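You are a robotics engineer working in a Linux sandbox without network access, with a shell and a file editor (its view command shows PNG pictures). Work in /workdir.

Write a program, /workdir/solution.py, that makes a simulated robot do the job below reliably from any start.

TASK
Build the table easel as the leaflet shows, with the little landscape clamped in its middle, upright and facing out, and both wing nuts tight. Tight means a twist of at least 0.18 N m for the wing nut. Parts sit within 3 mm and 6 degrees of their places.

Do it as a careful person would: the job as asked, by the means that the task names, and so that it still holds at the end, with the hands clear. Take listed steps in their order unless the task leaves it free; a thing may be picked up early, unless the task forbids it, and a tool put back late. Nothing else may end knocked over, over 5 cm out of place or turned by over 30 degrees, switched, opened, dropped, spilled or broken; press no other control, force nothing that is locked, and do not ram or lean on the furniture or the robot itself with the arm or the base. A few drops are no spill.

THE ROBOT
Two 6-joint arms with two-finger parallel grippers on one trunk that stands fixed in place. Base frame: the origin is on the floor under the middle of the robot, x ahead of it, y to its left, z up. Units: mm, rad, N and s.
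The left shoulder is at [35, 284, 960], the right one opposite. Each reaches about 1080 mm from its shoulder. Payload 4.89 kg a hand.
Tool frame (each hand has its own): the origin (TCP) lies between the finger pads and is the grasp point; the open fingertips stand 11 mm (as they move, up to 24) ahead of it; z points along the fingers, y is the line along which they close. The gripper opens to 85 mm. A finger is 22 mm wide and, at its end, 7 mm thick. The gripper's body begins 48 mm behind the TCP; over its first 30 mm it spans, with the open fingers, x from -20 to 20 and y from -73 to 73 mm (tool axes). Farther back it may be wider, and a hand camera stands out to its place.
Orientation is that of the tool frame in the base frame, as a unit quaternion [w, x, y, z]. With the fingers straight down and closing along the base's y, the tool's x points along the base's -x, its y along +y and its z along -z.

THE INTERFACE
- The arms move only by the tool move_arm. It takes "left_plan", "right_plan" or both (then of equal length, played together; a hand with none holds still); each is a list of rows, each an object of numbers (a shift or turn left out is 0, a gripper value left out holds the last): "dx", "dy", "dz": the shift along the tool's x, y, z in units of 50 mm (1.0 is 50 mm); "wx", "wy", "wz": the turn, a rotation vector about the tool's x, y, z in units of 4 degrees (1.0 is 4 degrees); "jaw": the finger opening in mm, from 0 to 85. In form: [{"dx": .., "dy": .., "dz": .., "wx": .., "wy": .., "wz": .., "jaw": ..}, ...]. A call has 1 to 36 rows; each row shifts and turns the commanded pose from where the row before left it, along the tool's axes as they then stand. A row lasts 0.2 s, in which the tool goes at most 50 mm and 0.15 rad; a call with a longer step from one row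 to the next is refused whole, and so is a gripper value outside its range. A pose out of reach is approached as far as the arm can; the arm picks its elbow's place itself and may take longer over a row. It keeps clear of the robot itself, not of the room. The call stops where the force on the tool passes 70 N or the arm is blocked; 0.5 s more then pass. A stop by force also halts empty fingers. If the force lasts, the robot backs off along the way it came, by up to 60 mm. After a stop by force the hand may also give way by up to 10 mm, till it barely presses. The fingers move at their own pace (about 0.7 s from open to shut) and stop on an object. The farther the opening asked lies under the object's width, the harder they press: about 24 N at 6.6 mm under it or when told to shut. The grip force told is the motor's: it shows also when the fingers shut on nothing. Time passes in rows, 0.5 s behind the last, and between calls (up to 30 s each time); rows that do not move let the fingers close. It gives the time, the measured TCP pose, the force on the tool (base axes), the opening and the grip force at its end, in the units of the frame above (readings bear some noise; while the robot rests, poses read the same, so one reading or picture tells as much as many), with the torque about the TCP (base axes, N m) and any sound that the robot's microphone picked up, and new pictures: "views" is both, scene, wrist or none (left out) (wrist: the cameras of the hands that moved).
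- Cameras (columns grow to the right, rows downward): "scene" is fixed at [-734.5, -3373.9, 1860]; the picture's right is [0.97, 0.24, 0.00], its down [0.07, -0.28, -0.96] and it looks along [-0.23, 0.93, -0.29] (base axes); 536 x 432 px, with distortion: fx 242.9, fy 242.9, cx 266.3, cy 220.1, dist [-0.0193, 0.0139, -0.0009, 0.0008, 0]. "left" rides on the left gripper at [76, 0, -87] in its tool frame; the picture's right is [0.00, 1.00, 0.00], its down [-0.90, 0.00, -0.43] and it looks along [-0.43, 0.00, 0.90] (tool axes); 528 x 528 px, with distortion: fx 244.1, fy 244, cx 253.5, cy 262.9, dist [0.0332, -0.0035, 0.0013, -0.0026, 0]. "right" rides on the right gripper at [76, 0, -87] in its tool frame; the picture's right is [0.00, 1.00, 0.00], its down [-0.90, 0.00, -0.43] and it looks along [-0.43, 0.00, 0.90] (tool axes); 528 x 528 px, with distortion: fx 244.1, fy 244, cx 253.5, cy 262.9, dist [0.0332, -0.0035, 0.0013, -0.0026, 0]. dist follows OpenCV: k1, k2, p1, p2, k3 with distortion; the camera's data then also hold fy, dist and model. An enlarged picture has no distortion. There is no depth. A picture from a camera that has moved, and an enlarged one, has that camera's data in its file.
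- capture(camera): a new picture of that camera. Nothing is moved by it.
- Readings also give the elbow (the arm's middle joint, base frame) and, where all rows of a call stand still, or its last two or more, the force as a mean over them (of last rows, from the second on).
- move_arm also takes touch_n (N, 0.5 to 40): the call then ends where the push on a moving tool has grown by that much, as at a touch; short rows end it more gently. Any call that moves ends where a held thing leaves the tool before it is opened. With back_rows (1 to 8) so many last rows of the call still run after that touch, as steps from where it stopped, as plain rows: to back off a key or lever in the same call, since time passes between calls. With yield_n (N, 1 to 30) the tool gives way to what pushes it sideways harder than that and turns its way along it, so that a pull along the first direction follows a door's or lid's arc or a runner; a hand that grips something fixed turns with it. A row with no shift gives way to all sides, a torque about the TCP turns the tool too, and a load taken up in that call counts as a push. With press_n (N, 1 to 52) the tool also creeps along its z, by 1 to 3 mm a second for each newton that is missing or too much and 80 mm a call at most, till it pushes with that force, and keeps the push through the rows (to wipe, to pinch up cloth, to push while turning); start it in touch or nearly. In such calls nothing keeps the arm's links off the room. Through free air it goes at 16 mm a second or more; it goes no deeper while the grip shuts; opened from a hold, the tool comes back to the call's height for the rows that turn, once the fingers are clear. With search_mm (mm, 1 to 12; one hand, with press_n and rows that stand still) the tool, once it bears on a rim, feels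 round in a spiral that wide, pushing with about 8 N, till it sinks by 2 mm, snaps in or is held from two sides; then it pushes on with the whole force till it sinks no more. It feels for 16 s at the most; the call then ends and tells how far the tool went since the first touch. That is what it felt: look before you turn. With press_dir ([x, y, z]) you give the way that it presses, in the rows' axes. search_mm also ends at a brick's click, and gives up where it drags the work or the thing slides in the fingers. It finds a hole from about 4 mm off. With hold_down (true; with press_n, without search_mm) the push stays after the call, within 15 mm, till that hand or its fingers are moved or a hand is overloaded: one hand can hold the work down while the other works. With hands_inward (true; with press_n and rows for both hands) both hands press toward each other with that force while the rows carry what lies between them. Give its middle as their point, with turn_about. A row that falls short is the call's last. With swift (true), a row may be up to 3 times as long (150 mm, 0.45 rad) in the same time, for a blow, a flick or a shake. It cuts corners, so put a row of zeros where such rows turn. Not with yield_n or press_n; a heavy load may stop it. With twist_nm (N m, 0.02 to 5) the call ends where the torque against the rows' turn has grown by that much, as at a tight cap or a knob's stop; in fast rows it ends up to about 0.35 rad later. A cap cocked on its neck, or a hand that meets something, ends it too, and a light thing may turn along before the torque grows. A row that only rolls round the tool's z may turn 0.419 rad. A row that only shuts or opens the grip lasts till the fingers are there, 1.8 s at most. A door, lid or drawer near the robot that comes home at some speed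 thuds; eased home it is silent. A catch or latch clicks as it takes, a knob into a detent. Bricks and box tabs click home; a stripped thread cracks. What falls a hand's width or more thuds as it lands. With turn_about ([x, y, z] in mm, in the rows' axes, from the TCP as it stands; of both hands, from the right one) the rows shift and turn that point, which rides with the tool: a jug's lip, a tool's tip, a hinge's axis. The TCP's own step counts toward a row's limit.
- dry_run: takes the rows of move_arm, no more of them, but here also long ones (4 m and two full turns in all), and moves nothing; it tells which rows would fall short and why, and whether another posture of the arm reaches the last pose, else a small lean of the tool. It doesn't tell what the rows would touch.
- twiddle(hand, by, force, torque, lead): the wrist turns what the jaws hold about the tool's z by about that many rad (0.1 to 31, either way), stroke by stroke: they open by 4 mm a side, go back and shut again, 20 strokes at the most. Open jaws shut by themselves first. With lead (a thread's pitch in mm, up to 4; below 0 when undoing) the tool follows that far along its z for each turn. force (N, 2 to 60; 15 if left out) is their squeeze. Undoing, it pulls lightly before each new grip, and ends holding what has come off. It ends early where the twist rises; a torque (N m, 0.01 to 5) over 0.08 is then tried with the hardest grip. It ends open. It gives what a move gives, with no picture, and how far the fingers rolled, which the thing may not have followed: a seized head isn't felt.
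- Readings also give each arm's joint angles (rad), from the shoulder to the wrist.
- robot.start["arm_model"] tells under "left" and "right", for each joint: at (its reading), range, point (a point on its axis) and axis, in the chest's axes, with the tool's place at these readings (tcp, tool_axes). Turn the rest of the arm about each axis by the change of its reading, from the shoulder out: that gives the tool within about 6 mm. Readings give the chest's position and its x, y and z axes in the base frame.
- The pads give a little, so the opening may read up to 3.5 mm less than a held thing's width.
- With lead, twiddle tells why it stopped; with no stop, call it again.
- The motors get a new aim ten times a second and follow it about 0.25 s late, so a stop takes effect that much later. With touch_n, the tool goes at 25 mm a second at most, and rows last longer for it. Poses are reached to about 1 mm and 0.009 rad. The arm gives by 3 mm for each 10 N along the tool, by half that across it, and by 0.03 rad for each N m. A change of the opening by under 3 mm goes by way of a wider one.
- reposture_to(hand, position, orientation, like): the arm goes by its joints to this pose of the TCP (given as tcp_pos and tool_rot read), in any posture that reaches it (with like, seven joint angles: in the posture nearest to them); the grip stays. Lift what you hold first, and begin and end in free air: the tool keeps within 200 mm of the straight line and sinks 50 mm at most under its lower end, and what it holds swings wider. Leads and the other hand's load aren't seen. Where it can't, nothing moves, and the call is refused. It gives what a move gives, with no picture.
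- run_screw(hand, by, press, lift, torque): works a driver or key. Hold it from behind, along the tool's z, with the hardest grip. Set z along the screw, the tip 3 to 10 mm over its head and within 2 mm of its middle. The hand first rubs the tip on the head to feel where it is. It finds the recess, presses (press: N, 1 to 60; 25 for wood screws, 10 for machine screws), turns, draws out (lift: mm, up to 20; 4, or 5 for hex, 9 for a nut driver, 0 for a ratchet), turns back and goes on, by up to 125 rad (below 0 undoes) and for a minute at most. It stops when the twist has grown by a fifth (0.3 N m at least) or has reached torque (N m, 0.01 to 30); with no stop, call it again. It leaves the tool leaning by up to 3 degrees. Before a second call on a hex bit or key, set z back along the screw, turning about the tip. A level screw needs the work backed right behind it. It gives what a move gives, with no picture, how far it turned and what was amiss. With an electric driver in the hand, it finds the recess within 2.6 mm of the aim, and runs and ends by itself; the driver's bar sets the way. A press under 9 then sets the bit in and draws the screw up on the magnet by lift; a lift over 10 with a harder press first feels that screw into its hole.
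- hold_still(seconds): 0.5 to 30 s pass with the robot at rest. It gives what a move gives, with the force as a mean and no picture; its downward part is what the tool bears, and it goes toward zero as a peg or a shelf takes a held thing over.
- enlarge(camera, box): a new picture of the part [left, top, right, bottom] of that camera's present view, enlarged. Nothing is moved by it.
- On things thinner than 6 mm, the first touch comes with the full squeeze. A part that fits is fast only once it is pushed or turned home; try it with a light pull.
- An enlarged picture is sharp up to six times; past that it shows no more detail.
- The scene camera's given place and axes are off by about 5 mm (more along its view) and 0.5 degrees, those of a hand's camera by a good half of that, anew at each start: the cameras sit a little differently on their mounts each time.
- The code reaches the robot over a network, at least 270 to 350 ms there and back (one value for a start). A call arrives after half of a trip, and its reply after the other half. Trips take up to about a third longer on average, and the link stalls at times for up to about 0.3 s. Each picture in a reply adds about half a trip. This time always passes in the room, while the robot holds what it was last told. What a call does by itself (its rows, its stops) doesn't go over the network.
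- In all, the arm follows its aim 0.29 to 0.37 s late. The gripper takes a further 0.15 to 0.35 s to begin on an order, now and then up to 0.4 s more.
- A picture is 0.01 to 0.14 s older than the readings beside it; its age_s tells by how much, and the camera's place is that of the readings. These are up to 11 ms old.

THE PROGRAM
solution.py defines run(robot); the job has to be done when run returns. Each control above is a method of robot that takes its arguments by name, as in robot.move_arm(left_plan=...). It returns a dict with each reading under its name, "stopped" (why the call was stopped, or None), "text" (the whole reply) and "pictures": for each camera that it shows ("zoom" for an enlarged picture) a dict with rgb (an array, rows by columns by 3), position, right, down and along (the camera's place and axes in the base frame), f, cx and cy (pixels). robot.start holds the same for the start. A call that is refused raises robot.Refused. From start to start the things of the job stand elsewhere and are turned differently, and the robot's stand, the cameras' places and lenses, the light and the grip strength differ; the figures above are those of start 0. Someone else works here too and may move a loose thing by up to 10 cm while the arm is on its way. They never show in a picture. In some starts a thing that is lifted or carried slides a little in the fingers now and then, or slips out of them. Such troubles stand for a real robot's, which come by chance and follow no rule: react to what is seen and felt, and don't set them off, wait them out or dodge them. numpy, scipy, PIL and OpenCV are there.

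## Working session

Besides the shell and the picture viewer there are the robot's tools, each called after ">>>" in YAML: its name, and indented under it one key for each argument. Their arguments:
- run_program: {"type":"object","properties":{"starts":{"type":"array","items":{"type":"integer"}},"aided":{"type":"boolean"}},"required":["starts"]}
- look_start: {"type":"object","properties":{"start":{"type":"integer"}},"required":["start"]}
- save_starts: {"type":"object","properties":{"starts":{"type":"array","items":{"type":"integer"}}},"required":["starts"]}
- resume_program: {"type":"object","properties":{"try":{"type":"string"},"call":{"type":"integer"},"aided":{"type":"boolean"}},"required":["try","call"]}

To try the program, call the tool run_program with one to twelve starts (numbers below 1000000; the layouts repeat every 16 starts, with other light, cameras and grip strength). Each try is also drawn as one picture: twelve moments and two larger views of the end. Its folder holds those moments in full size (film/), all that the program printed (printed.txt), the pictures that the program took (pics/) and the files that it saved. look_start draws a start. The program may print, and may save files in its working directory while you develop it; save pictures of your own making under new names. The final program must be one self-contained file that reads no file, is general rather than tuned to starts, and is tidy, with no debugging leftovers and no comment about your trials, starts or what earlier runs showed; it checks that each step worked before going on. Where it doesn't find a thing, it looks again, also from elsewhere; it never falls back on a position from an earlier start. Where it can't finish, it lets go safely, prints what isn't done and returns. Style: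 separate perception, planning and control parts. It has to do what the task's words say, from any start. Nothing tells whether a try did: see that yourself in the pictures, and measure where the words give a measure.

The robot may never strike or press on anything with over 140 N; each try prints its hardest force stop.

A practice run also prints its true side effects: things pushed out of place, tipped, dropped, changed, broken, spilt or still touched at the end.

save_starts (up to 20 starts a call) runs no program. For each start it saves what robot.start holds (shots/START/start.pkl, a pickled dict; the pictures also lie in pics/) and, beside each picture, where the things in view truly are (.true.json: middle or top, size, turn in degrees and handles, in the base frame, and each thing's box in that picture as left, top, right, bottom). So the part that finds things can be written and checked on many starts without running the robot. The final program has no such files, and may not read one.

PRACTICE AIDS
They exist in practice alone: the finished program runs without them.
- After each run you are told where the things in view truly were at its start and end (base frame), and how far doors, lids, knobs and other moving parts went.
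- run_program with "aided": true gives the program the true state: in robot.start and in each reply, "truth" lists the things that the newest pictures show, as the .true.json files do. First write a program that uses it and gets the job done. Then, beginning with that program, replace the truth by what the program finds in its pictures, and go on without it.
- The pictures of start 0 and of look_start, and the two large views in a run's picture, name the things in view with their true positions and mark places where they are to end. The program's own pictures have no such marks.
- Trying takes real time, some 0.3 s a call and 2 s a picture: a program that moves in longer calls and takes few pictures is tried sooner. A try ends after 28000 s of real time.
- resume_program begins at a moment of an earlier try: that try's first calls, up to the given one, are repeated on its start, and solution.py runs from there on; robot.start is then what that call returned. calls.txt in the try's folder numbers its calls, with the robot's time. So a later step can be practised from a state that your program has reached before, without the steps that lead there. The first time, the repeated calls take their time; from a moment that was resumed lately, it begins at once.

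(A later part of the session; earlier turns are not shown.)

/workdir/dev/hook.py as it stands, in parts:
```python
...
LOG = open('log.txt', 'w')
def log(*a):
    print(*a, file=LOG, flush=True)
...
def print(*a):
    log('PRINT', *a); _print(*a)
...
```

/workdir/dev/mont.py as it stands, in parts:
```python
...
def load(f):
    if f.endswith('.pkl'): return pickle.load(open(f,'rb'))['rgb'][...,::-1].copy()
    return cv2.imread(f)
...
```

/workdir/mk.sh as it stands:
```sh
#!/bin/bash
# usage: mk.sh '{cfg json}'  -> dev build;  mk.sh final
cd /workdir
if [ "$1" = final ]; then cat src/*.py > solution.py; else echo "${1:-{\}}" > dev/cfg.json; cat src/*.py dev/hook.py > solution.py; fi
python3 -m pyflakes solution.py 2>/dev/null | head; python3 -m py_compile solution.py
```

>>> run_program:
  starts: [2,14,15,12]
  aided: true

```text
start 2: the program crashed; ended at 6 s after 1 calls; force stops 0; side effects: none; picture: runs/022_start2/film.png
truly, at the start (base frame, mm): easel base middle [497.0, -467.0, 741.0], turned -89.0 degrees; easel upright middle [374.0, -327.0, 727.0], turned -89.0 degrees; easel upright middle [409.0, -229.0, 727.0], turned -85.0 degrees; dark easel ledge middle [338.0, -489.0, 735.0], turned -96.0 degrees; little landscape middle [541.0, -680.0, 791.0], turned -86.0 degrees; pale easel clamp middle [424.0, -675.0, 732.0], turned -90.0 degrees; head rail middle [304.0, -670.0, 727.0], turned 158.0 degrees; wing nut middle [294.0, -754.0, 729.0], turned 170.0 degrees; wing nut middle [471.0, -790.0, 729.0], turned -48.0 degrees; fibre washer middle [289.0, -938.0, 739.0], turned -90.0 degrees; orange oil study middle [386.0, -928.0, 776.0], turned -90.0 degrees; brass thumb nut middle [289.0, -886.0, 735.0], turned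 -90.0 degrees; fibre washer middle [289.0, -988.0, 739.0], turned -90.0 degrees; brass thumb nut middle [289.0, -833.0, 735.0], turned -90.0 degrees; fittings board middle [289.0, -913.0, 728.0], turned -90.0 degrees; green oil study middle [422.0, -928.0, 776.0], turned -90.0 degrees
truly, at the end (base frame, mm): easel base middle [497.0, -467.0, 741.0], turned -89.0 degrees; easel upright middle [374.0, -327.0, 727.0], turned -89.0 degrees; easel upright middle [409.0, -229.0, 727.0], turned -85.0 degrees; dark easel ledge middle [338.0, -489.0, 735.0], turned -96.0 degrees; little landscape middle [541.0, -680.0, 791.0], turned -86.0 degrees; pale easel clamp middle [424.0, -675.0, 732.0], turned -90.0 degrees; head rail middle [304.0, -670.0, 727.0], turned 158.0 degrees; wing nut middle [294.0, -754.0, 729.0], turned 170.0 degrees; wing nut middle [471.0, -790.0, 729.0], turned -48.0 degrees; fibre washer middle [289.0, -938.0, 739.0], turned -90.0 degrees; orange oil study middle [386.0, -928.0, 776.0], turned -90.0 degrees; brass thumb nut middle [289.0, -886.0, 735.0], turned -90.0 degrees; fibre washer middle [289.0, -988.0, 739.0], turned -90.0 degrees; brass thumb nut middle [289.0, -833.0, 735.0], turned -90.0 degrees; fittings board middle [289.0, -913.0, 728.0], turned -90.0 degrees; green oil study middle [422.0, -928.0, 776.0], turned -90.0 degrees
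28.0 if load else 36.0, jaw):
           ~~~~~~~~~~~^^^^^^^^^^^^^^^^^^^^^^^^^^^^^^^^^^^^
  File "solution.py", line 1627, in travel
    return self.follow(list(self.arm.forward(even)[0]), jaw)
           ~~~~~~~~~~~^^^^^^^^^^^^^^^^^^^^^^^^^^^^^^^^^^^^^^
  File "solution.py", line 1578, in follow
    self.take_readings(self.robot.move_arm(**{f"{self.side}_plan": rows}, **options))
                       ~~~~~~~~~~~~~~~~~~~^^^^^^^^^^^^^^^^^^^^^^^^^^^^^^^^^^^^^^^^^^
  File "solution.py", line 2271, in call
    if name not in ("capture","enlarge"): log(f'  #{self.n} t{self.t:.0f} {name} {o} {jaws or ""} tcp', g('tcp_pos'), 'F', g('ft_force'), 'T', g('ft_torque') * 100, 'gap', g('finger_gap'), (reply['stopped'] or '').replace('the force on the tool changed by as much as was asked; the commanded pose now lies on the row\'s line, as far along as the tool got','TOUCH').replace('the torque grew by the amount asked; the commanded pose is now the measured one','TWIST'), ' '.join(l for l in reply['text'].split('\n') if 'sound' in l.lower() or 'heard' in l.lower()))
                                          ~~~^^^^^^^^^^^^^^^^^^^^^^^^^^^^^^^^^^^^^^^^^^^^^^^^^^^^^^^^^^^^^^^^^^^^^^^^^^^^^^^^^^^^^^^^^^^^^^^^^^^^^^^^^^^^^^^^^^^^^^^^^^^^^^^^^^^^^^^^^^^^^^^^^^^^^^^^^^^^^^^^^^^^^^^^^^^^^^^^^^^^^^^^^^^^^^^^^^^^^^^^^^^^^^^^^^^^^^^^^^^^^^^^^^^^^^^^^^^^^^^^^^^^^^^^^^^^^^^^^^^^^^^^^^^^^^^^^^^^^^^^^^^^^^^^^^^^^^^^^^^^^^^^^^^^^^^^^^^^^^^^^^^^^^^^^^^^^^^^^^^^^^^^^^^^^^^^^^^^^^^^^^^^^^^^^^^^^^^^^^^^^^^^^^^^^^^^^^^^^^^^^^^^^^^^^^^^^^^^^^^^^^^^^^^^^^^^^^^^^^^^^^^^^^^^^^^^^^^^^^^^^^^^^^^^^^^^^^^^^^^^^^^^^^^^^^^^^^^^^^^^^^^^^^^^^^^^^^^
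  File "solution.py", line 2257, in log
    print(*a, file=LOG, flush=True)
    ~~~~~^^^^^^^^^^^^^^^^^^^^^^^^^^
TypeError: print() got an unexpected keyword argument 'file'

During handling of the above exception, another exception occurred:

Traceback (most recent call last):
  File "solution.py", line 2365, in run
    except Exception: log(traceback.format_exc()[-700:]); print(traceback.format_exc().split('\n')[-2])
                      ~~~^^^^^^^^^^^^^^^^^^^^^^^^^^^^^^^
  File "solution.py", line 2257, in log
    print(*a, file=LOG, flush=True)
    ~~~~~^^^^^^^^^^^^^^^^^^^^^^^^^^
TypeError: print() got an unexpected keyword argument 'file'

start 14: the program crashed; ended at 6 s after 1 calls; force stops 0; side effects: none; picture: runs/022_start14/film.png
truly, at the start (base frame, mm): easel base middle [425.0, -508.0, 741.0], turned 104.0 degrees; easel upright middle [370.0, -347.0, 727.0], turned -90.0 degrees; easel upright middle [315.0, -295.0, 727.0], turned -91.0 degrees; dark easel ledge middle [262.0, -606.0, 735.0], turned -90.0 degrees; little landscape middle [484.0, -735.0, 791.0], turned -90.0 degrees; pale easel clamp middle [365.0, -787.0, 732.0], turned -116.0 degrees; head rail middle [548.0, -734.0, 727.0], turned 98.0 degrees; wing nut middle [188.0, -663.0, 729.0], turned 102.0 degrees; wing nut middle [183.0, -767.0, 729.0], turned -65.0 degrees; brass thumb nut middle [239.0, -936.0, 735.0], turned -90.0 degrees; orange oil study middle [336.0, -978.0, 776.0], turned -90.0 degrees; brass thumb nut middle [239.0, -883.0, 735.0], turned -90.0 degrees; fibre washer middle [239.0, -988.0, 739.0], turned -90.0 degrees; fittings board middle [239.0, -963.0, 728.0], turned -90.0 degrees; green oil study middle [372.0, -978.0, 776.0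], turned -90.0 degrees; fibre washer middle [239.0, -1038.0, 739.0], turned -90.0 degrees
truly, at the end (base frame, mm): easel base middle [425.0, -508.0, 741.0], turned 104.0 degrees; easel upright middle [370.0, -347.0, 727.0], turned -90.0 degrees; easel upright middle [315.0, -295.0, 727.0], turned -91.0 degrees; dark easel ledge middle [262.0, -606.0, 735.0], turned -90.0 degrees; little landscape middle [484.0, -735.0, 791.0], turned -90.0 degrees; pale easel clamp middle [365.0, -787.0, 732.0], turned -116.0 degrees; head rail middle [548.0, -734.0, 727.0], turned 98.0 degrees; wing nut middle [188.0, -663.0, 729.0], turned 102.0 degrees; wing nut middle [183.0, -767.0, 729.0], turned -65.0 degrees; brass thumb nut middle [239.0, -936.0, 735.0], turned -90.0 degrees; orange oil study middle [336.0, -978.0, 776.0], turned -90.0 degrees; brass thumb nut middle [239.0, -883.0, 735.0], turned -90.0 degrees; fibre washer middle [239.0, -988.0, 739.0], turned -90.0 degrees; fittings board middle [239.0, -963.0, 728.0], turned -90.0 degrees; green oil study middle [372.0, -978.0, 776.0], turned -90.0 degrees; fibre washer middle [239.0, -1038.0, 739.0], turned -90.0 degrees
28.0 if load else 36.0, jaw):
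           ~~~~~~~~~~~^^^^^^^^^^^^^^^^^^^^^^^^^^^^^^^^^^^^
  File "solution.py", line 1627, in travel
    return self.follow(list(self.arm.forward(even)[0]), jaw)
           ~~~~~~~~~~~^^^^^^^^^^^^^^^^^^^^^^^^^^^^^^^^^^^^^^
  File "solution.py", line 1578, in follow
    self.take_readings(self.robot.move_arm(**{f"{self.side}_plan": rows}, **options))
                       ~~~~~~~~~~~~~~~~~~~^^^^^^^^^^^^^^^^^^^^^^^^^^^^^^^^^^^^^^^^^^
  File "solution.py", line 2271, in call
    if name not in ("capture","enlarge"): log(f'  #{self.n} t{self.t:.0f} {name} {o} {jaws or ""} tcp', g('tcp_pos'), 'F', g('ft_force'), 'T', g('ft_torque') * 100, 'gap', g('finger_gap'), (reply['stopped'] or '').replace('the force on the tool changed by as much as was asked; the commanded pose now lies on the row\'s line, as far along as the tool got','TOUCH').replace('the torque grew by the amount asked; the commanded pose is now the measured one','TWIST'), ' '.join(l for l in reply['text'].split('\n') if 'sound' in l.lower() or 'heard' in l.lower()))
                                          ~~~^^^^^^^^^^^^^^^^^^^^^^^^^^^^^^^^^^^^^^^^^^^^^^^^^^^^^^^^^^^^^^^^^^^^^^^^^^^^^^^^^^^^^^^^^^^^^^^^^^^^^^^^^^^^^^^^^^^^^^^^^^^^^^^^^^^^^^^^^^^^^^^^^^^^^^^^^^^^^^^^^^^^^^^^^^^^^^^^^^^^^^^^^^^^^^^^^^^^^^^^^^^^^^^^^^^^^^^^^^^^^^^^^^^^^^^^^^^^^^^^^^^^^^^^^^^^^^^^^^^^^^^^^^^^^^^^^^^^^^^^^^^^^^^^^^^^^^^^^^^^^^^^^^^^^^^^^^^^^^^^^^^^^^^^^^^^^^^^^^^^^^^^^^^^^^^^^^^^^^^^^^^^^^^^^^^^^^^^^^^^^^^^^^^^^^^^^^^^^^^^^^^^^^^^^^^^^^^^^^^^^^^^^^^^^^^^^^^^^^^^^^^^^^^^^^^^^^^^^^^^^^^^^^^^^^^^^^^^^^^^^^^^^^^^^^^^^^^^^^^^^^^^^^^^^^^^^^^
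  File "solution.py", line 2257, in log
    print(*a, file=LOG, flush=True)
    ~~~~~^^^^^^^^^^^^^^^^^^^^^^^^^^
TypeError: print() got an unexpected keyword argument 'file'

During handling of the above exception, another exception occurred:

Traceback (most recent call last):
  File "solution.py", line 2365, in run
    except Exception: log(traceback.format_exc()[-700:]); print(traceback.format_exc().split('\n')[-2])
                      ~~~^^^^^^^^^^^^^^^^^^^^^^^^^^^^^^^
  File "solution.py", line 2257, in log
    print(*a, file=LOG, flush=True)
    ~~~~~^^^^^^^^^^^^^^^^^^^^^^^^^^
TypeError: print() got an unexpected keyword argument 'file'

start 15: the program crashed; ended at 6 s after 1 calls; force stops 0; side effects: none; picture: runs/022_start15/film.png
truly, at the start (base frame, mm): easel base middle [476.0, -500.0, 741.0], turned -90.0 degrees; easel upright middle [415.0, -353.0, 727.0], turned -88.0 degrees; easel upright middle [402.0, -277.0, 727.0], turned -87.0 degrees; dark easel ledge middle [283.0, -529.0, 735.0], turned -69.0 degrees; little landscape middle [568.0, -762.0, 791.0], turned -81.0 degrees; pale easel clamp middle [457.0, -715.0, 732.0], turned -116.0 degrees; head rail middle [237.0, -752.0, 727.0], turned 79.0 degrees; wing nut middle [335.0, -742.0, 729.0], turned -59.0 degrees; wing nut middle [426.0, -839.0, 729.0], turned -103.0 degrees; brass thumb nut middle [289.0, -936.0, 735.0], turned -90.0 degrees; brass thumb nut middle [289.0, -883.0, 735.0], turned -90.0 degrees; fibre washer middle [289.0, -988.0, 739.0], turned -90.0 degrees; orange oil study middle [386.0, -978.0, 776.0], turned -90.0 degrees; fittings board middle [289.0, -963.0, 728.0], turned -90.0 degrees; fibre washer middle [289.0, -1038.0, 739.0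], turned -90.0 degrees; green oil study middle [422.0, -978.0, 776.0], turned -90.0 degrees
truly, at the end (base frame, mm): easel base middle [476.0, -500.0, 741.0], turned -90.0 degrees; easel upright middle [415.0, -353.0, 727.0], turned -88.0 degrees; easel upright middle [402.0, -277.0, 727.0], turned -87.0 degrees; dark easel ledge middle [283.0, -529.0, 735.0], turned -69.0 degrees; little landscape middle [568.0, -762.0, 791.0], turned -81.0 degrees; pale easel clamp middle [457.0, -715.0, 732.0], turned -116.0 degrees; head rail middle [237.0, -752.0, 727.0], turned 79.0 degrees; wing nut middle [335.0, -742.0, 729.0], turned -59.0 degrees; wing nut middle [426.0, -839.0, 729.0], turned -103.0 degrees; brass thumb nut middle [289.0, -936.0, 735.0], turned -90.0 degrees; brass thumb nut middle [289.0, -883.0, 735.0], turned -90.0 degrees; fibre washer middle [289.0, -988.0, 739.0], turned -90.0 degrees; orange oil study middle [386.0, -978.0, 776.0], turned -90.0 degrees; fittings board middle [289.0, -963.0, 728.0], turned -90.0 degrees; fibre washer middle [289.0, -1038.0, 739.0], turned -90.0 degrees; green oil study middle [422.0, -978.0, 776.0], turned -90.0 degrees
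28.0 if load else 36.0, jaw):
           ~~~~~~~~~~~^^^^^^^^^^^^^^^^^^^^^^^^^^^^^^^^^^^^
  File "solution.py", line 1627, in travel
    return self.follow(list(self.arm.forward(even)[0]), jaw)
           ~~~~~~~~~~~^^^^^^^^^^^^^^^^^^^^^^^^^^^^^^^^^^^^^^
  File "solution.py", line 1578, in follow
    self.take_readings(self.robot.move_arm(**{f"{self.side}_plan": rows}, **options))
                       ~~~~~~~~~~~~~~~~~~~^^^^^^^^^^^^^^^^^^^^^^^^^^^^^^^^^^^^^^^^^^
  File "solution.py", line 2271, in call
    if name not in ("capture","enlarge"): log(f'  #{self.n} t{self.t:.0f} {name} {o} {jaws or ""} tcp', g('tcp_pos'), 'F', g('ft_force'), 'T', g('ft_torque') * 100, 'gap', g('finger_gap'), (reply['stopped'] or '').replace('the force on the tool changed by as much as was asked; the commanded pose now lies on the row\'s line, as far along as the tool got','TOUCH').replace('the torque grew by the amount asked; the commanded pose is now the measured one','TWIST'), ' '.join(l for l in reply['text'].split('\n') if 'sound' in l.lower() or 'heard' in l.lower()))
                                          ~~~^^^^^^^^^^^^^^^^^^^^^^^^^^^^^^^^^^^^^^^^^^^^^^^^^^^^^^^^^^^^^^^^^^^^^^^^^^^^^^^^^^^^^^^^^^^^^^^^^^^^^^^^^^^^^^^^^^^^^^^^^^^^^^^^^^^^^^^^^^^^^^^^^^^^^^^^^^^^^^^^^^^^^^^^^^^^^^^^^^^^^^^^^^^^^^^^^^^^^^^^^^^^^^^^^^^^^^^^^^^^^^^^^^^^^^^^^^^^^^^^^^^^^^^^^^^^^^^^^^^^^^^^^^^^^^^^^^^^^^^^^^^^^^^^^^^^^^^^^^^^^^^^^^^^^^^^^^^^^^^^^^^^^^^^^^^^^^^^^^^^^^^^^^^^^^^^^^^^^^^^^^^^^^^^^^^^^^^^^^^^^^^^^^^^^^^^^^^^^^^^^^^^^^^^^^^^^^^^^^^^^^^^^^^^^^^^^^^^^^^^^^^^^^^^^^^^^^^^^^^^^^^^^^^^^^^^^^^^^^^^^^^^^^^^^^^^^^^^^^^^^^^^^^^^^^^^^^^
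  File "solution.py", line 2257, in log
    print(*a, file=LOG, flush=True)
    ~~~~~^^^^^^^^^^^^^^^^^^^^^^^^^^
TypeError: print() got an unexpected keyword argument 'file'

During handling of the above exception, another exception occurred:

Traceback (most recent call last):
  File "solution.py", line 2365, in run
    except Exception: log(traceback.format_exc()[-700:]); print(traceback.format_exc().split('\n')[-2])
                      ~~~^^^^^^^^^^^^^^^^^^^^^^^^^^^^^^^
  File "solution.py", line 2257, in log
    print(*a, file=LOG, flush=True)
    ~~~~~^^^^^^^^^^^^^^^^^^^^^^^^^^
TypeError: print() got an unexpected keyword argument 'file'

start 12: the program crashed; ended at 5 s after 1 calls; force stops 0; side effects: none; picture: runs/022_start12/film.png
truly, at the start (base frame, mm): easel base middle [687.0, 57.0, 741.0], turned -41.0 degrees; easel upright middle [544.0, 123.0, 727.0], turned -44.0 degrees; easel upright middle [553.0, 218.0, 727.0], turned -46.0 degrees; dark easel ledge middle [589.0, -88.0, 735.0], turned -40.0 degrees; little landscape middle [955.0, -35.0, 791.0], turned -48.0 degrees; pale easel clamp middle [867.0, -150.0, 732.0], turned -48.0 degrees; head rail middle [762.0, -221.0, 727.0], turned -42.0 degrees; wing nut middle [734.0, -307.0, 729.0], turned -133.0 degrees; wing nut middle [845.0, -39.0, 729.0], turned -38.0 degrees; leaflet middle [914.0, 223.0, 853.0], turned -47.0 degrees; brass thumb nut middle [829.0, -349.0, 735.0], turned -45.0 degrees; brass thumb nut middle [866.0, -387.0, 735.0], turned -45.0 degrees; fittings board middle [885.0, -406.0, 728.0], turned -45.0 degrees; fibre washer middle [903.0, -424.0, 739.0], turned -45.0 degrees
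truly, at the end (base frame, mm): easel base middle [687.0, 57.0, 741.0], turned -41.0 degrees; easel upright middle [544.0, 123.0, 727.0], turned -44.0 degrees; easel upright middle [553.0, 218.0, 727.0], turned -46.0 degrees; dark easel ledge middle [589.0, -88.0, 735.0], turned -40.0 degrees; little landscape middle [955.0, -35.0, 791.0], turned -48.0 degrees; pale easel clamp middle [867.0, -150.0, 732.0], turned -48.0 degrees; head rail middle [762.0, -221.0, 727.0], turned -42.0 degrees; wing nut middle [734.0, -307.0, 729.0], turned -133.0 degrees; wing nut middle [845.0, -39.0, 729.0], turned -38.0 degrees; brass thumb nut middle [829.0, -349.0, 735.0], turned -45.0 degrees; brass thumb nut middle [866.0, -387.0, 735.0], turned -45.0 degrees; fittings board middle [885.0, -406.0, 728.0], turned -45.0 degrees; fibre washer middle [903.0, -424.0, 739.0], turned -45.0 degrees
28.0 if load else 36.0, jaw):
           ~~~~~~~~~~~^^^^^^^^^^^^^^^^^^^^^^^^^^^^^^^^^^^^
  File "solution.py", line 1627, in travel
    return self.follow(list(self.arm.forward(even)[0]), jaw)
           ~~~~~~~~~~~^^^^^^^^^^^^^^^^^^^^^^^^^^^^^^^^^^^^^^
  File "solution.py", line 1578, in follow
    self.take_readings(self.robot.move_arm(**{f"{self.side}_plan": rows}, **options))
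                       ~~~~~~~~~~~~~~~~~~~^^^^^^^^^^^^^^^^^^^^^^^^^^^^^^^^^^^^^^^^^^
  File "solution.py", line 2271, in call
    if name not in ("capture","enlarge"): log(f'  #{self.n} t{self.t:.0f} {name} {o} {jaws or ""} tcp', g('tcp_pos'), 'F', g('ft_force'), 'T', g('ft_torque') * 100, 'gap', g('finger_gap'), (reply['stopped'] or '').replace('the force on the tool changed by as much as was asked; the commanded pose now lies on the row\'s line, as far along as the tool got','TOUCH').replace('the torque grew by the amount asked; the commanded pose is now the measured one','TWIST'), ' '.join(l for l in reply['text'].split('\n') if 'sound' in l.lower() or 'heard' in l.lower()))
                                          ~~~^^^^^^^^^^^^^^^^^^^^^^^^^^^^^^^^^^^^^^^^^^^^^^^^^^^^^^^^^^^^^^^^^^^^^^^^^^^^^^^^^^^^^^^^^^^^^^^^^^^^^^^^^^^^^^^^^^^^^^^^^^^^^^^^^^^^^^^^^^^^^^^^^^^^^^^^^^^^^^^^^^^^^^^^^^^^^^^^^^^^^^^^^^^^^^^^^^^^^^^^^^^^^^^^^^^^^^^^^^^^^^^^^^^^^^^^^^^^^^^^^^^^^^^^^^^^^^^^^^^^^^^^^^^^^^^^^^^^^^^^^^^^^^^^^^^^^^^^^^^^^^^^^^^^^^^^^^^^^^^^^^^^^^^^^^^^^^^^^^^^^^^^^^^^^^^^^^^^^^^^^^^^^^^^^^^^^^^^^^^^^^^^^^^^^^^^^^^^^^^^^^^^^^^^^^^^^^^^^^^^^^^^^^^^^^^^^^^^^^^^^^^^^^^^^^^^^^^^^^^^^^^^^^^^^^^^^^^^^^^^^^^^^^^^^^^^^^^^^^^^^^^^^^^^^^^^^^^
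  File "solution.py", line 2257, in log
    print(*a, file=LOG, flush=True)
    ~~~~~^^^^^^^^^^^^^^^^^^^^^^^^^^
TypeError: print() got an unexpected keyword argument 'file'

During handling of the above exception, another exception occurred:

Traceback (most recent call last):
  File "solution.py", line 2365, in run
    except Exception: log(traceback.format_exc()[-700:]); print(traceback.format_exc().split('\n')[-2])
                      ~~~^^^^^^^^^^^^^^^^^^^^^^^^^^^^^^^
  File "solution.py", line 2257, in log
    print(*a, file=LOG, flush=True)
    ~~~~~^^^^^^^^^^^^^^^^^^^^^^^^^^
TypeError: print() got an unexpected keyword argument 'file'
```

```bash
cd /workdir && python3 - <<'EOF'
s=open('dev/hook.py').read()
s=s.replace("    print(*a, file=LOG, flush=True)","    LOG.write(' '.join(map(str, a)) + '\\n'); LOG.flush()")
s=s.replace("except Exception: log(traceback.format_exc()[-700:])","except Exception: log(traceback.format_exc()[-900:])")
open('dev/hook.py','w').write(s)
EOF
cat > dev/smoke.py <<'EOF'
# kinematic stub: catches plain errors in the first calls
import pickle, runpy, os, numpy as np
from scipy.spatial.transform import Rotation as R
os.makedirs('/tmp/smoke', exist_ok=True); os.chdir('/tmp/smoke')
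class Robot:
    class Refused(Exception): pass
    def __init__(s): s.start = pickle.load(open('/workdir/shots/0/start.pkl', 'rb')); s.n = 0
    def __getattr__(s, name):
        def f(**k):
            s.n += 1
            if s.n > 3: raise s.Refused('stub')
            return dict(s.start, stopped=None, text='')
        return f
runpy.run_path('/workdir/solution.py')['run'](Robot())
EOF
./mk.sh '{"keep":1}'; python3 dev/smoke.py 2>&1 | tail -5 | cut -c1-200
```

```text
the left arm was stopped: it fell short
the left arm was stopped: it fell short
Not mounted: upright, upright, ledge, canvas, clamp, rail, nut, nut
calls 2 cpu 1 real 0
```

>>> run_program:
  starts: [2,14,15,12]
  aided: true

```text
start 2: the program crashed; ended at 212 s after 61 calls; force stops 0; side effects: none; picture: runs/023_start2/film.png
truly, at the start (base frame, mm): easel base middle [497.0, -467.0, 741.0], turned -89.0 degrees; easel upright middle [374.0, -327.0, 727.0], turned -89.0 degrees; easel upright middle [409.0, -229.0, 727.0], turned -85.0 degrees; dark easel ledge middle [338.0, -489.0, 735.0], turned -96.0 degrees; little landscape middle [541.0, -680.0, 791.0], turned -86.0 degrees; pale easel clamp middle [424.0, -675.0, 732.0], turned -90.0 degrees; head rail middle [304.0, -670.0, 727.0], turned 158.0 degrees; wing nut middle [294.0, -754.0, 729.0], turned 170.0 degrees; wing nut middle [471.0, -790.0, 729.0], turned -48.0 degrees; fibre washer middle [289.0, -938.0, 739.0], turned -90.0 degrees; orange oil study middle [386.0, -928.0, 776.0], turned -90.0 degrees; brass thumb nut middle [289.0, -886.0, 735.0], turned -90.0 degrees; fibre washer middle [289.0, -988.0, 739.0], turned -90.0 degrees; brass thumb nut middle [289.0, -833.0, 735.0], turned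 -90.0 degrees; fittings board middle [289.0, -913.0, 728.0], turned -90.0 degrees; green oil study middle [422.0, -928.0, 776.0], turned -90.0 degrees
truly, at the end (base frame, mm): easel base middle [496.0, -467.0, 741.0], turned -88.0 degrees; easel upright middle [374.0, -327.0, 727.0], turned -89.0 degrees; easel upright middle [494.0, -412.0, 859.0], turned -88.0 degrees; dark easel ledge middle [338.0, -489.0, 735.0], turned -96.0 degrees; little landscape middle [541.0, -680.0, 791.0], turned -86.0 degrees; pale easel clamp middle [424.0, -675.0, 732.0], turned -90.0 degrees; head rail middle [304.0, -670.0, 727.0], turned 158.0 degrees; wing nut middle [294.0, -754.0, 729.0], turned 170.0 degrees; wing nut middle [471.0, -790.0, 729.0], turned -48.0 degrees; leaflet middle [730.0, -429.0, 853.0], turned -98.0 degrees; canvas holder middle [541.0, -680.0, 730.0], turned -86.0 degrees
_pickle.PicklingError: Can't pickle <class '<run_path>.Grip'>: import of module '<run_path>' failed
Traceback (most recent call last):
  File "solution.py", line 2366, in run
    save_state(b)
    ~~~~~~~~~~^^^
  File "solution.py", line 2329, in save_state
    pickle.dump(st, open('state_%d.pkl' % SPY.n, 'wb')); log('STATE', SPY.n)
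    ~~~~~~~~~~~^^^^^^^^^^^^^^^^^^^^^^^^^^^^^^^^^^^^^^^^
_pickle.PicklingError: Can't pickle <class '<run_path>.Grip'>: import of module '<run_path>' failed

start 14: the program ran to its end; ended at 96 s after 25 calls; force stops 0; side effects: none; picture: runs/023_start14/film.png
truly, at the start (base frame, mm): easel base middle [425.0, -508.0, 741.0], turned 104.0 degrees; easel upright middle [370.0, -347.0, 727.0], turned -90.0 degrees; easel upright middle [315.0, -295.0, 727.0], turned -91.0 degrees; dark easel ledge middle [262.0, -606.0, 735.0], turned -90.0 degrees; little landscape middle [484.0, -735.0, 791.0], turned -90.0 degrees; pale easel clamp middle [365.0, -787.0, 732.0], turned -116.0 degrees; head rail middle [548.0, -734.0, 727.0], turned 98.0 degrees; wing nut middle [188.0, -663.0, 729.0], turned 102.0 degrees; wing nut middle [183.0, -767.0, 729.0], turned -65.0 degrees; brass thumb nut middle [239.0, -936.0, 735.0], turned -90.0 degrees; orange oil study middle [336.0, -978.0, 776.0], turned -90.0 degrees; brass thumb nut middle [239.0, -883.0, 735.0], turned -90.0 degrees; fibre washer middle [239.0, -988.0, 739.0], turned -90.0 degrees; fittings board middle [239.0, -963.0, 728.0], turned -90.0 degrees; green oil study middle [372.0, -978.0, 776.0], turned -90.0 degrees; fibre washer middle [239.0, -1038.0, 739.0], turned -90.0 degrees
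truly, at the end (base frame, mm): easel base middle [425.0, -508.0, 741.0], turned 104.0 degrees; easel upright middle [370.0, -347.0, 727.0], turned -90.0 degrees; easel upright middle [315.0, -295.0, 727.0], turned -91.0 degrees; dark easel ledge middle [262.0, -606.0, 735.0], turned -90.0 degrees; little landscape middle [484.0, -735.0, 791.0], turned -90.0 degrees; pale easel clamp middle [365.0, -787.0, 732.0], turned -116.0 degrees; head rail middle [548.0, -734.0, 727.0], turned 98.0 degrees; wing nut middle [188.0, -663.0, 729.0], turned 102.0 degrees; wing nut middle [183.0, -767.0, 729.0], turned -65.0 degrees
the right arm was stopped: stopped in row 27 (right hand): the arm was blocked; the commanded pose is now the measured one
Not mounted: upright, upright, ledge, canvas, clamp, rail, nut, nut
calls 25 cpu 30 real 135

start 15: the program crashed; ended at 172 s after 48 calls; force stops 0; side effects: none; picture: runs/023_start15/film.png
truly, at the start (base frame, mm): easel base middle [476.0, -500.0, 741.0], turned -90.0 degrees; easel upright middle [415.0, -353.0, 727.0], turned -88.0 degrees; easel upright middle [402.0, -277.0, 727.0], turned -87.0 degrees; dark easel ledge middle [283.0, -529.0, 735.0], turned -69.0 degrees; little landscape middle [568.0, -762.0, 791.0], turned -81.0 degrees; pale easel clamp middle [457.0, -715.0, 732.0], turned -116.0 degrees; head rail middle [237.0, -752.0, 727.0], turned 79.0 degrees; wing nut middle [335.0, -742.0, 729.0], turned -59.0 degrees; wing nut middle [426.0, -839.0, 729.0], turned -103.0 degrees; brass thumb nut middle [289.0, -936.0, 735.0], turned -90.0 degrees; brass thumb nut middle [289.0, -883.0, 735.0], turned -90.0 degrees; fibre washer middle [289.0, -988.0, 739.0], turned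 -90.0 degrees; orange oil study middle [386.0, -978.0, 776.0], turned -90.0 degrees; fittings board middle [289.0, -963.0, 728.0], turned -90.0 degrees; fibre washer middle [289.0, -1038.0, 739.0], turned -90.0 degrees; green oil study middle [422.0, -978.0, 776.0], turned -90.0 degrees
truly, at the end (base frame, mm): easel base middle [476.0, -499.0, 741.0], turned -90.0 degrees; easel upright middle [415.0, -353.0, 727.0], turned -88.0 degrees; easel upright middle [476.0, -554.0, 859.0], turned 90.0 degrees; dark easel ledge middle [283.0, -529.0, 735.0], turned -69.0 degrees; little landscape middle [568.0, -762.0, 791.0], turned -81.0 degrees; pale easel clamp middle [457.0, -715.0, 732.0], turned -116.0 degrees; head rail middle [237.0, -752.0, 727.0], turned 79.0 degrees; wing nut middle [335.0, -742.0, 729.0], turned -59.0 degrees; wing nut middle [426.0, -839.0, 729.0], turned -103.0 degrees; leaflet middle [769.0, -496.0, 853.0], turned -92.0 degrees; brass thumb nut middle [289.0, -883.0, 735.0], turned -90.0 degrees; blue oil study middle [530.0, -978.0, 776.0], turned -90.0 degrees; red oil study middle [494.0, -978.0, 776.0], turned -90.0 degrees; yellow oil study middle [566.0, -978.0, 776.0], turned -90.0 degrees; purple oil study middle [458.0, -978.0, 776.0], turned -90.0 degrees; green oil study middle [422.0, -978.0, 776.0], turned -90.0 degrees
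_pickle.PicklingError: Can't pickle <class '<run_path>.Grip'>: import of module '<run_path>' failed
Traceback (most recent call last):
  File "solution.py", line 2366, in run
    save_state(b)
    ~~~~~~~~~~^^^
  File "solution.py", line 2329, in save_state
    pickle.dump(st, open('state_%d.pkl' % SPY.n, 'wb')); log('STATE', SPY.n)
    ~~~~~~~~~~~^^^^^^^^^^^^^^^^^^^^^^^^^^^^^^^^^^^^^^^^
_pickle.PicklingError: Can't pickle <class '<run_path>.Grip'>: import of module '<run_path>' failed

start 12: the program crashed; ended at 164 s after 47 calls; force stops 0; side effects: none; picture: runs/023_start12/film.png
truly, at the start (base frame, mm): easel base middle [687.0, 57.0, 741.0], turned -41.0 degrees; easel upright middle [544.0, 123.0, 727.0], turned -44.0 degrees; easel upright middle [553.0, 218.0, 727.0], turned -46.0 degrees; dark easel ledge middle [589.0, -88.0, 735.0], turned -40.0 degrees; little landscape middle [955.0, -35.0, 791.0], turned -48.0 degrees; pale easel clamp middle [867.0, -150.0, 732.0], turned -48.0 degrees; head rail middle [762.0, -221.0, 727.0], turned -42.0 degrees; wing nut middle [734.0, -307.0, 729.0], turned -133.0 degrees; wing nut middle [845.0, -39.0, 729.0], turned -38.0 degrees; leaflet middle [914.0, 223.0, 853.0], turned -47.0 degrees; brass thumb nut middle [829.0, -349.0, 735.0], turned -45.0 degrees; brass thumb nut middle [866.0, -387.0, 735.0], turned -45.0 degrees; fittings board middle [885.0, -406.0, 728.0], turned -45.0 degrees; fibre washer middle [903.0, -424.0, 739.0], turned -45.0 degrees
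truly, at the end (base frame, mm): easel base middle [687.0, 57.0, 741.0], turned -42.0 degrees; easel upright middle [544.0, 123.0, 727.0], turned -44.0 degrees; easel upright middle [728.0, 20.0, 859.0], turned -42.0 degrees; dark easel ledge middle [589.0, -88.0, 735.0], turned -40.0 degrees; little landscape middle [955.0, -35.0, 791.0], turned -48.0 degrees; pale easel clamp middle [867.0, -150.0, 732.0], turned -48.0 degrees; head rail middle [762.0, -221.0, 727.0], turned -42.0 degrees; wing nut middle [845.0, -39.0, 729.0], turned -38.0 degrees; canvas holder middle [955.0, -35.0, 730.0], turned -48.0 degrees; leaflet middle [914.0, 223.0, 853.0], turned -47.0 degrees; green oil study middle [990.0, -322.0, 776.0], turned -45.0 degrees; orange oil study middle [965.0, -348.0, 776.0], turned -45.0 degrees; purple oil study middle [1015.0, -297.0, 776.0], turned -45.0 degrees; red oil study middle [1041.0, -272.0, 776.0], turned -45.0 degrees; drying holder middle [1027.0, -286.0, 731.0], turned -45.0 degrees; blue oil study middle [1066.0, -246.0, 776.0], turned -45.0 degrees
_pickle.PicklingError: Can't pickle <class '<run_path>.Grip'>: import of module '<run_path>' failed
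Traceback (most recent call last):
  File "solution.py", line 2366, in run
    save_state(b)
    ~~~~~~~~~~^^^
  File "solution.py", line 2329, in save_state
    pickle.dump(st, open('state_%d.pkl' % SPY.n, 'wb')); log('STATE', SPY.n)
    ~~~~~~~~~~~^^^^^^^^^^^^^^^^^^^^^^^^^^^^^^^^^^^^^^^^
_pickle.PicklingError: Can't pickle <class '<run_path>.Grip'>: import of module '<run_path>' failed
```

```bash
cd /workdir && cat mk.sh && cat dev/hook.py && wc -l src/*.py
```

```text
#!/bin/bash
# usage: mk.sh '{cfg json}'  -> dev build;  mk.sh final
cd /workdir
if [ "$1" = final ]; then cat src/*.py > solution.py; else echo "${1:-{\}}" > dev/cfg.json; cat src/*.py dev/hook.py > solution.py; fi
python3 -m pyflakes solution.py 2>/dev/null | head; python3 -m py_compile solution.py


# ---------------- dev hook ----------------
import pickle, json, time, os, traceback
np.set_printoptions(precision=1, suppress=True, linewidth=170)
CFG = json.load(open('/workdir/dev/cfg.json'))
LOG = open('log.txt', 'w')
def log(*a):
    LOG.write(' '.join(map(str, a)) + '\n'); LOG.flush()
class Spy:
    def __init__(self, robot):
        self.r, self.n, self.start, self.Refused, self.truth, self.t = robot, 0, robot.start, robot.Refused, {}, 0
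    def __getattr__(self, name):
        def call(**kw):
            reply = getattr(self.r, name)(**kw); self.n += 1
            side = 'left' if 'left_plan' in kw or kw.get('camera') == 'left' else 'right'
            if name == 'hold_still': side = getattr(self, 'side', 'right')
            self.side = side
            o = {k: (len(v) if k.endswith('plan') else v) for k, v in kw.items()}
            jaws = [r['jaw'] for k, v in kw.items() if k.endswith('plan') for r in v if 'jaw' in r]
            g = lambda k: np.array(reply.get(side + '_' + k, np.nan))
            self.t = reply.get('t', self.t)
            if name not in ("capture","enlarge"): log(f'  #{self.n} t{self.t:.0f} {name} {o} {jaws or ""} tcp', g('tcp_pos'), 'F', g('ft_force'), 'T', g('ft_torque') * 100, 'gap', g('finger_gap'), (reply['stopped'] or '').replace('the force on the tool changed by as much as was asked; the commanded pose now lies on the row\'s line, as far along as the tool got','TOUCH').replace('the torque grew by the amount asked; the commanded pose is now the measured one','TWIST'), ' '.join(l for l in reply['text'].split('\n') if 'sound' in l.lower() or 'heard' in l.lower()))
            x = {k: v for k, v in reply.items() if k not in self.start and 'allow' not in k and 'mean force' not in k and k not in ('taken', 'truth') and 'as was asked' not in str(v) and 'amount asked' not in str(v) and k != 'heard'}
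            if x: log('     EXTRA', x)
            if reply.get('truth'): self.truth = reply['truth']
            return reply
        return call
SPY = None; BUILDER = None
NAMES = {'base': 'easel base', 'upright': 'easel upright', 'ledge': 'dark easel ledge', 'canvas': 'little landscape', 'clamp': 'pale easel clamp', 'rail': 'head rail', 'nut': 'wing nut', 'leaflet': 'leaflet'}
def peek(hand, *kinds):
    hand.picture()
    for t in SPY.truth:
        if t['name'] in [NAMES[k] for k in kinds] and (t['name'] != 'wing nut' or np.linalg.norm(t['centre'] - hand.tool[:3, 3]) < 60): log('      truth', t['name'].split()[-1], t['centre'], 'yaw', t['yaw'], 'tilt', t['tilt'], 'foot', t['foot_top_z'][0])
def kind_of(shape): return next(k for k, v in SHAPES.items() if v is shape)
_fit = fit_pose; FITS = []; QUIET = [0]
def fit_pose(shape, guess, views, freedom, blockers=(), search=True):
    pose = _fit(shape, guess, views, freedom, blockers, search)
    if not QUIET[0]:
        k = kind_of(shape); mid = apply(pose, (shape.low + shape.high) / 2)
        T = [t for t in SPY.truth if t['name'] == NAMES.get(k)]
        t = min(T, key=lambda t: np.linalg.norm(t['centre'] - mid)) if T else None
        log(f'    fit {k} moved', pose_twist(inv(guess) @ pose) * [1, 1, 1, 57.3, 57.3, 57.3], 'agree %.2f' % agreement(shape, pose, views, blockers), *(('vs truth', mid - t['centre'], 'yaw %.1f' % ((heading(pose) - t['yaw'] + 90) % 180 - 90), 'tilt %.1f/%s' % (lean(pose), t['tilt'])) if t else ()))
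        for i, v in enumerate(views):
            if not hasattr(v, 'im'): v.im = np.asarray(v.lens['rgb'])[..., ::-1].copy(); v.name = 'ov/%03d_%d.jpg' % (SPY.n, i)
            e = Edges(shape, pose, v, blockers)
            if len(e.points):
                for p, o, s in zip(e.pixels, *e.match(1.5)):
                    cv2.circle(v.im, tuple(np.rint(p * 16).astype(int)), 12, (0, 255, 0) if abs(o) < 1.8 * e.slack and s > .2 else (0, 0, 255), -1, cv2.LINE_AA, 4)
            cv2.imwrite(v.name.replace('/', '_'), v.im)
        if CFG.get('keep'):
            FITS.append(dict(n=SPY.n, kind=k, guess=guess, pose=pose, freedom=freedom, search=search, blockers=[(kind_of(s), p) for s, p in blockers], truth=t,
                             views=[(v.lens, v.mount.given, v.mount.correction, v.mount.table_colour, v.opening) for v in views]))
    return pose
def wrap(cls, name, quiet=False, show=lambda r: ''):
    f = getattr(cls, name)
    def g(*a, **k):
        t0 = time.process_time(); QUIET[0] += quiet
        if not quiet and QUIET[0] == 0: log(f'> {name}', *[x.kind for x in a if isinstance(x, Thing)], *[x for x in a if isinstance(x, str)])
        try: r = f(*a, **k)
        finally: QUIET[0] -= quiet
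        if quiet and QUIET[0] == 0: log(f'< {name} cpu {time.process_time() - t0:.0f}', show(r))
        return r
    setattr(cls, name, g)
def show_carry(r):
    thing, c = r
    return c and f'{thing.kind} {c.planner.hand.side} cost {c.cost:.1f} slant {pose_slant(thing.pose @ c.grip.pose):.0f} open {c.grip.opening} ' + ('RELAY %s' % c.goal[:3, 3] if c.seat is None else '')
wrap(Looker, 'find_base', True); wrap(Looker, 'calibrate', True); wrap(Scene, 'find', True, lambda r: [t.kind for t in r]); wrap(Chooser, 'next_carry', True, show_carry)
for n, f in list(vars(Builder).items()):
    if callable(f) and n not in ('__init__', 'holder', 'build', 'fetch', 'advance'): wrap(Builder, n)
wrap(Looker, 'relocate'); wrap(Looker, 'relocate_easel')
_vinit = View.__init__
def vinit(self, picture, mount, opening): _vinit(self, picture, mount, opening); self.opening = opening
View.__init__ = vinit
def save_state(b):
    sc = b.scene
    st = dict(scene={k: getattr(sc, k) for k in ('headroom', 'table', 'clutter', 'patch', 'holder_empty')}, things=[{k: v for k, v in vars(t).items() if k != 'shape'} for t in sc.things], centre=b.rig.centre,
              parked=[b.rig.planners.index(p) for p in b.rig.parked],
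              hands=[dict(hand={k: v for k, v in vars(p.hand).items() if k not in ('robot', 'arm', 'mount', 'load')}, mount=vars(p.hand.mount), load=p.hand.load and sc.things.index(p.hand.load)) for p in b.rig.planners],
              start={k: v for k, v in SPY.start.items()})
    pickle.dump(st, open('state_%d.pkl' % SPY.n, 'wb')); log('STATE', SPY.n)
def load_state(robot, f):
    st = pickle.load(open(f, 'rb')); now = robot.start; robot.start = st['start']; b = Builder(robot); sc = b.scene
    vars(sc).update(st['scene']); b.rig.centre = st['centre']; b.rig.parked = [b.rig.planners[i] for i in st['parked']]
    for t, d in zip(sc.things, st['things']): vars(t).update(d)
    for p, d in zip(b.rig.planners, st['hands']):
        vars(p.hand).update(d['hand']); 't' in now and p.hand.take_readings(now); vars(p.hand.mount).update(d['mount']); p.hand.load = None if d['load'] is None else sc.things[d['load']]
    robot.n = int(f.split('_')[-1][:-4]); b.looker.survey = lambda: None; sc.face_from_leaflet = lambda: None
    return b
_mount = Builder.mount
def mount(self, *a):
    save_state(self); return _mount(self, *a)
Builder.mount = mount
def after(cls, name, fn):
    f = getattr(cls, name)
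    def g(*a, **k):
        r = f(*a, **k); fn(r, *a); return r
    setattr(cls, name, g)
after(Looker, 'fit_mounted', lambda r, s, hand, part: (log('   OFF', part.kind, r), [log('      truth', t['name'].split()[-1], t['centre'], 'yaw', t['yaw'], 'tilt', t['tilt'], 'foot', t['foot_top_z'][0]) for t in SPY.truth if t['name'] in (NAMES['base'], NAMES[part.kind])]))
after(Wrench, 'draw_tight', lambda r, s: log('   TWIST %.2f' % r))
after(Scene, 'put', lambda r, s, th, pose: QUIET[0] and log('    put', th.kind, th.middle, 'yaw %.0f lean %.0f' % (heading(pose), lean(pose))))
_rec = Builder.recover
def recover(self, planner):
    peek(planner.hand, planner.hand.load.kind); return _rec(self, planner)
Builder.recover = recover
_print = print
def print(*a):
    log('PRINT', *a); _print(*a)
_run = run
def run(robot):
    global SPY, Builder
    SPY = Spy(robot); t0 = time.time()
    b = load_state(SPY, CFG['state']) if CFG.get('state') else Builder(SPY)
    try:
        if CFG.get('script'): exec(open(CFG['script']).read(), dict(globals(), b=b, robot=SPY))
        else: Builder = lambda robot: b; _run(SPY)
    except Exception: log(traceback.format_exc()[-900:]); print(traceback.format_exc().split('\n')[-2])
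    save_state(b)
    if FITS: pickle.dump(FITS, open('fits.pkl', 'wb'))
    print('calls', SPY.n, 'cpu', round(time.process_time()), 'real', round(time.time() - t0))
   181 src/a_geometry.py
   163 src/b_kit.py
   248 src/c_vision.py
   205 src/d_detect.py
   212 src/d_scene.py
   280 src/e_planning.py
   225 src/f_grips.py
   186 src/g_control.py
   229 src/h_looking.py
    76 src/i_nuts.py
   243 src/j_job.py
  2248 total
```

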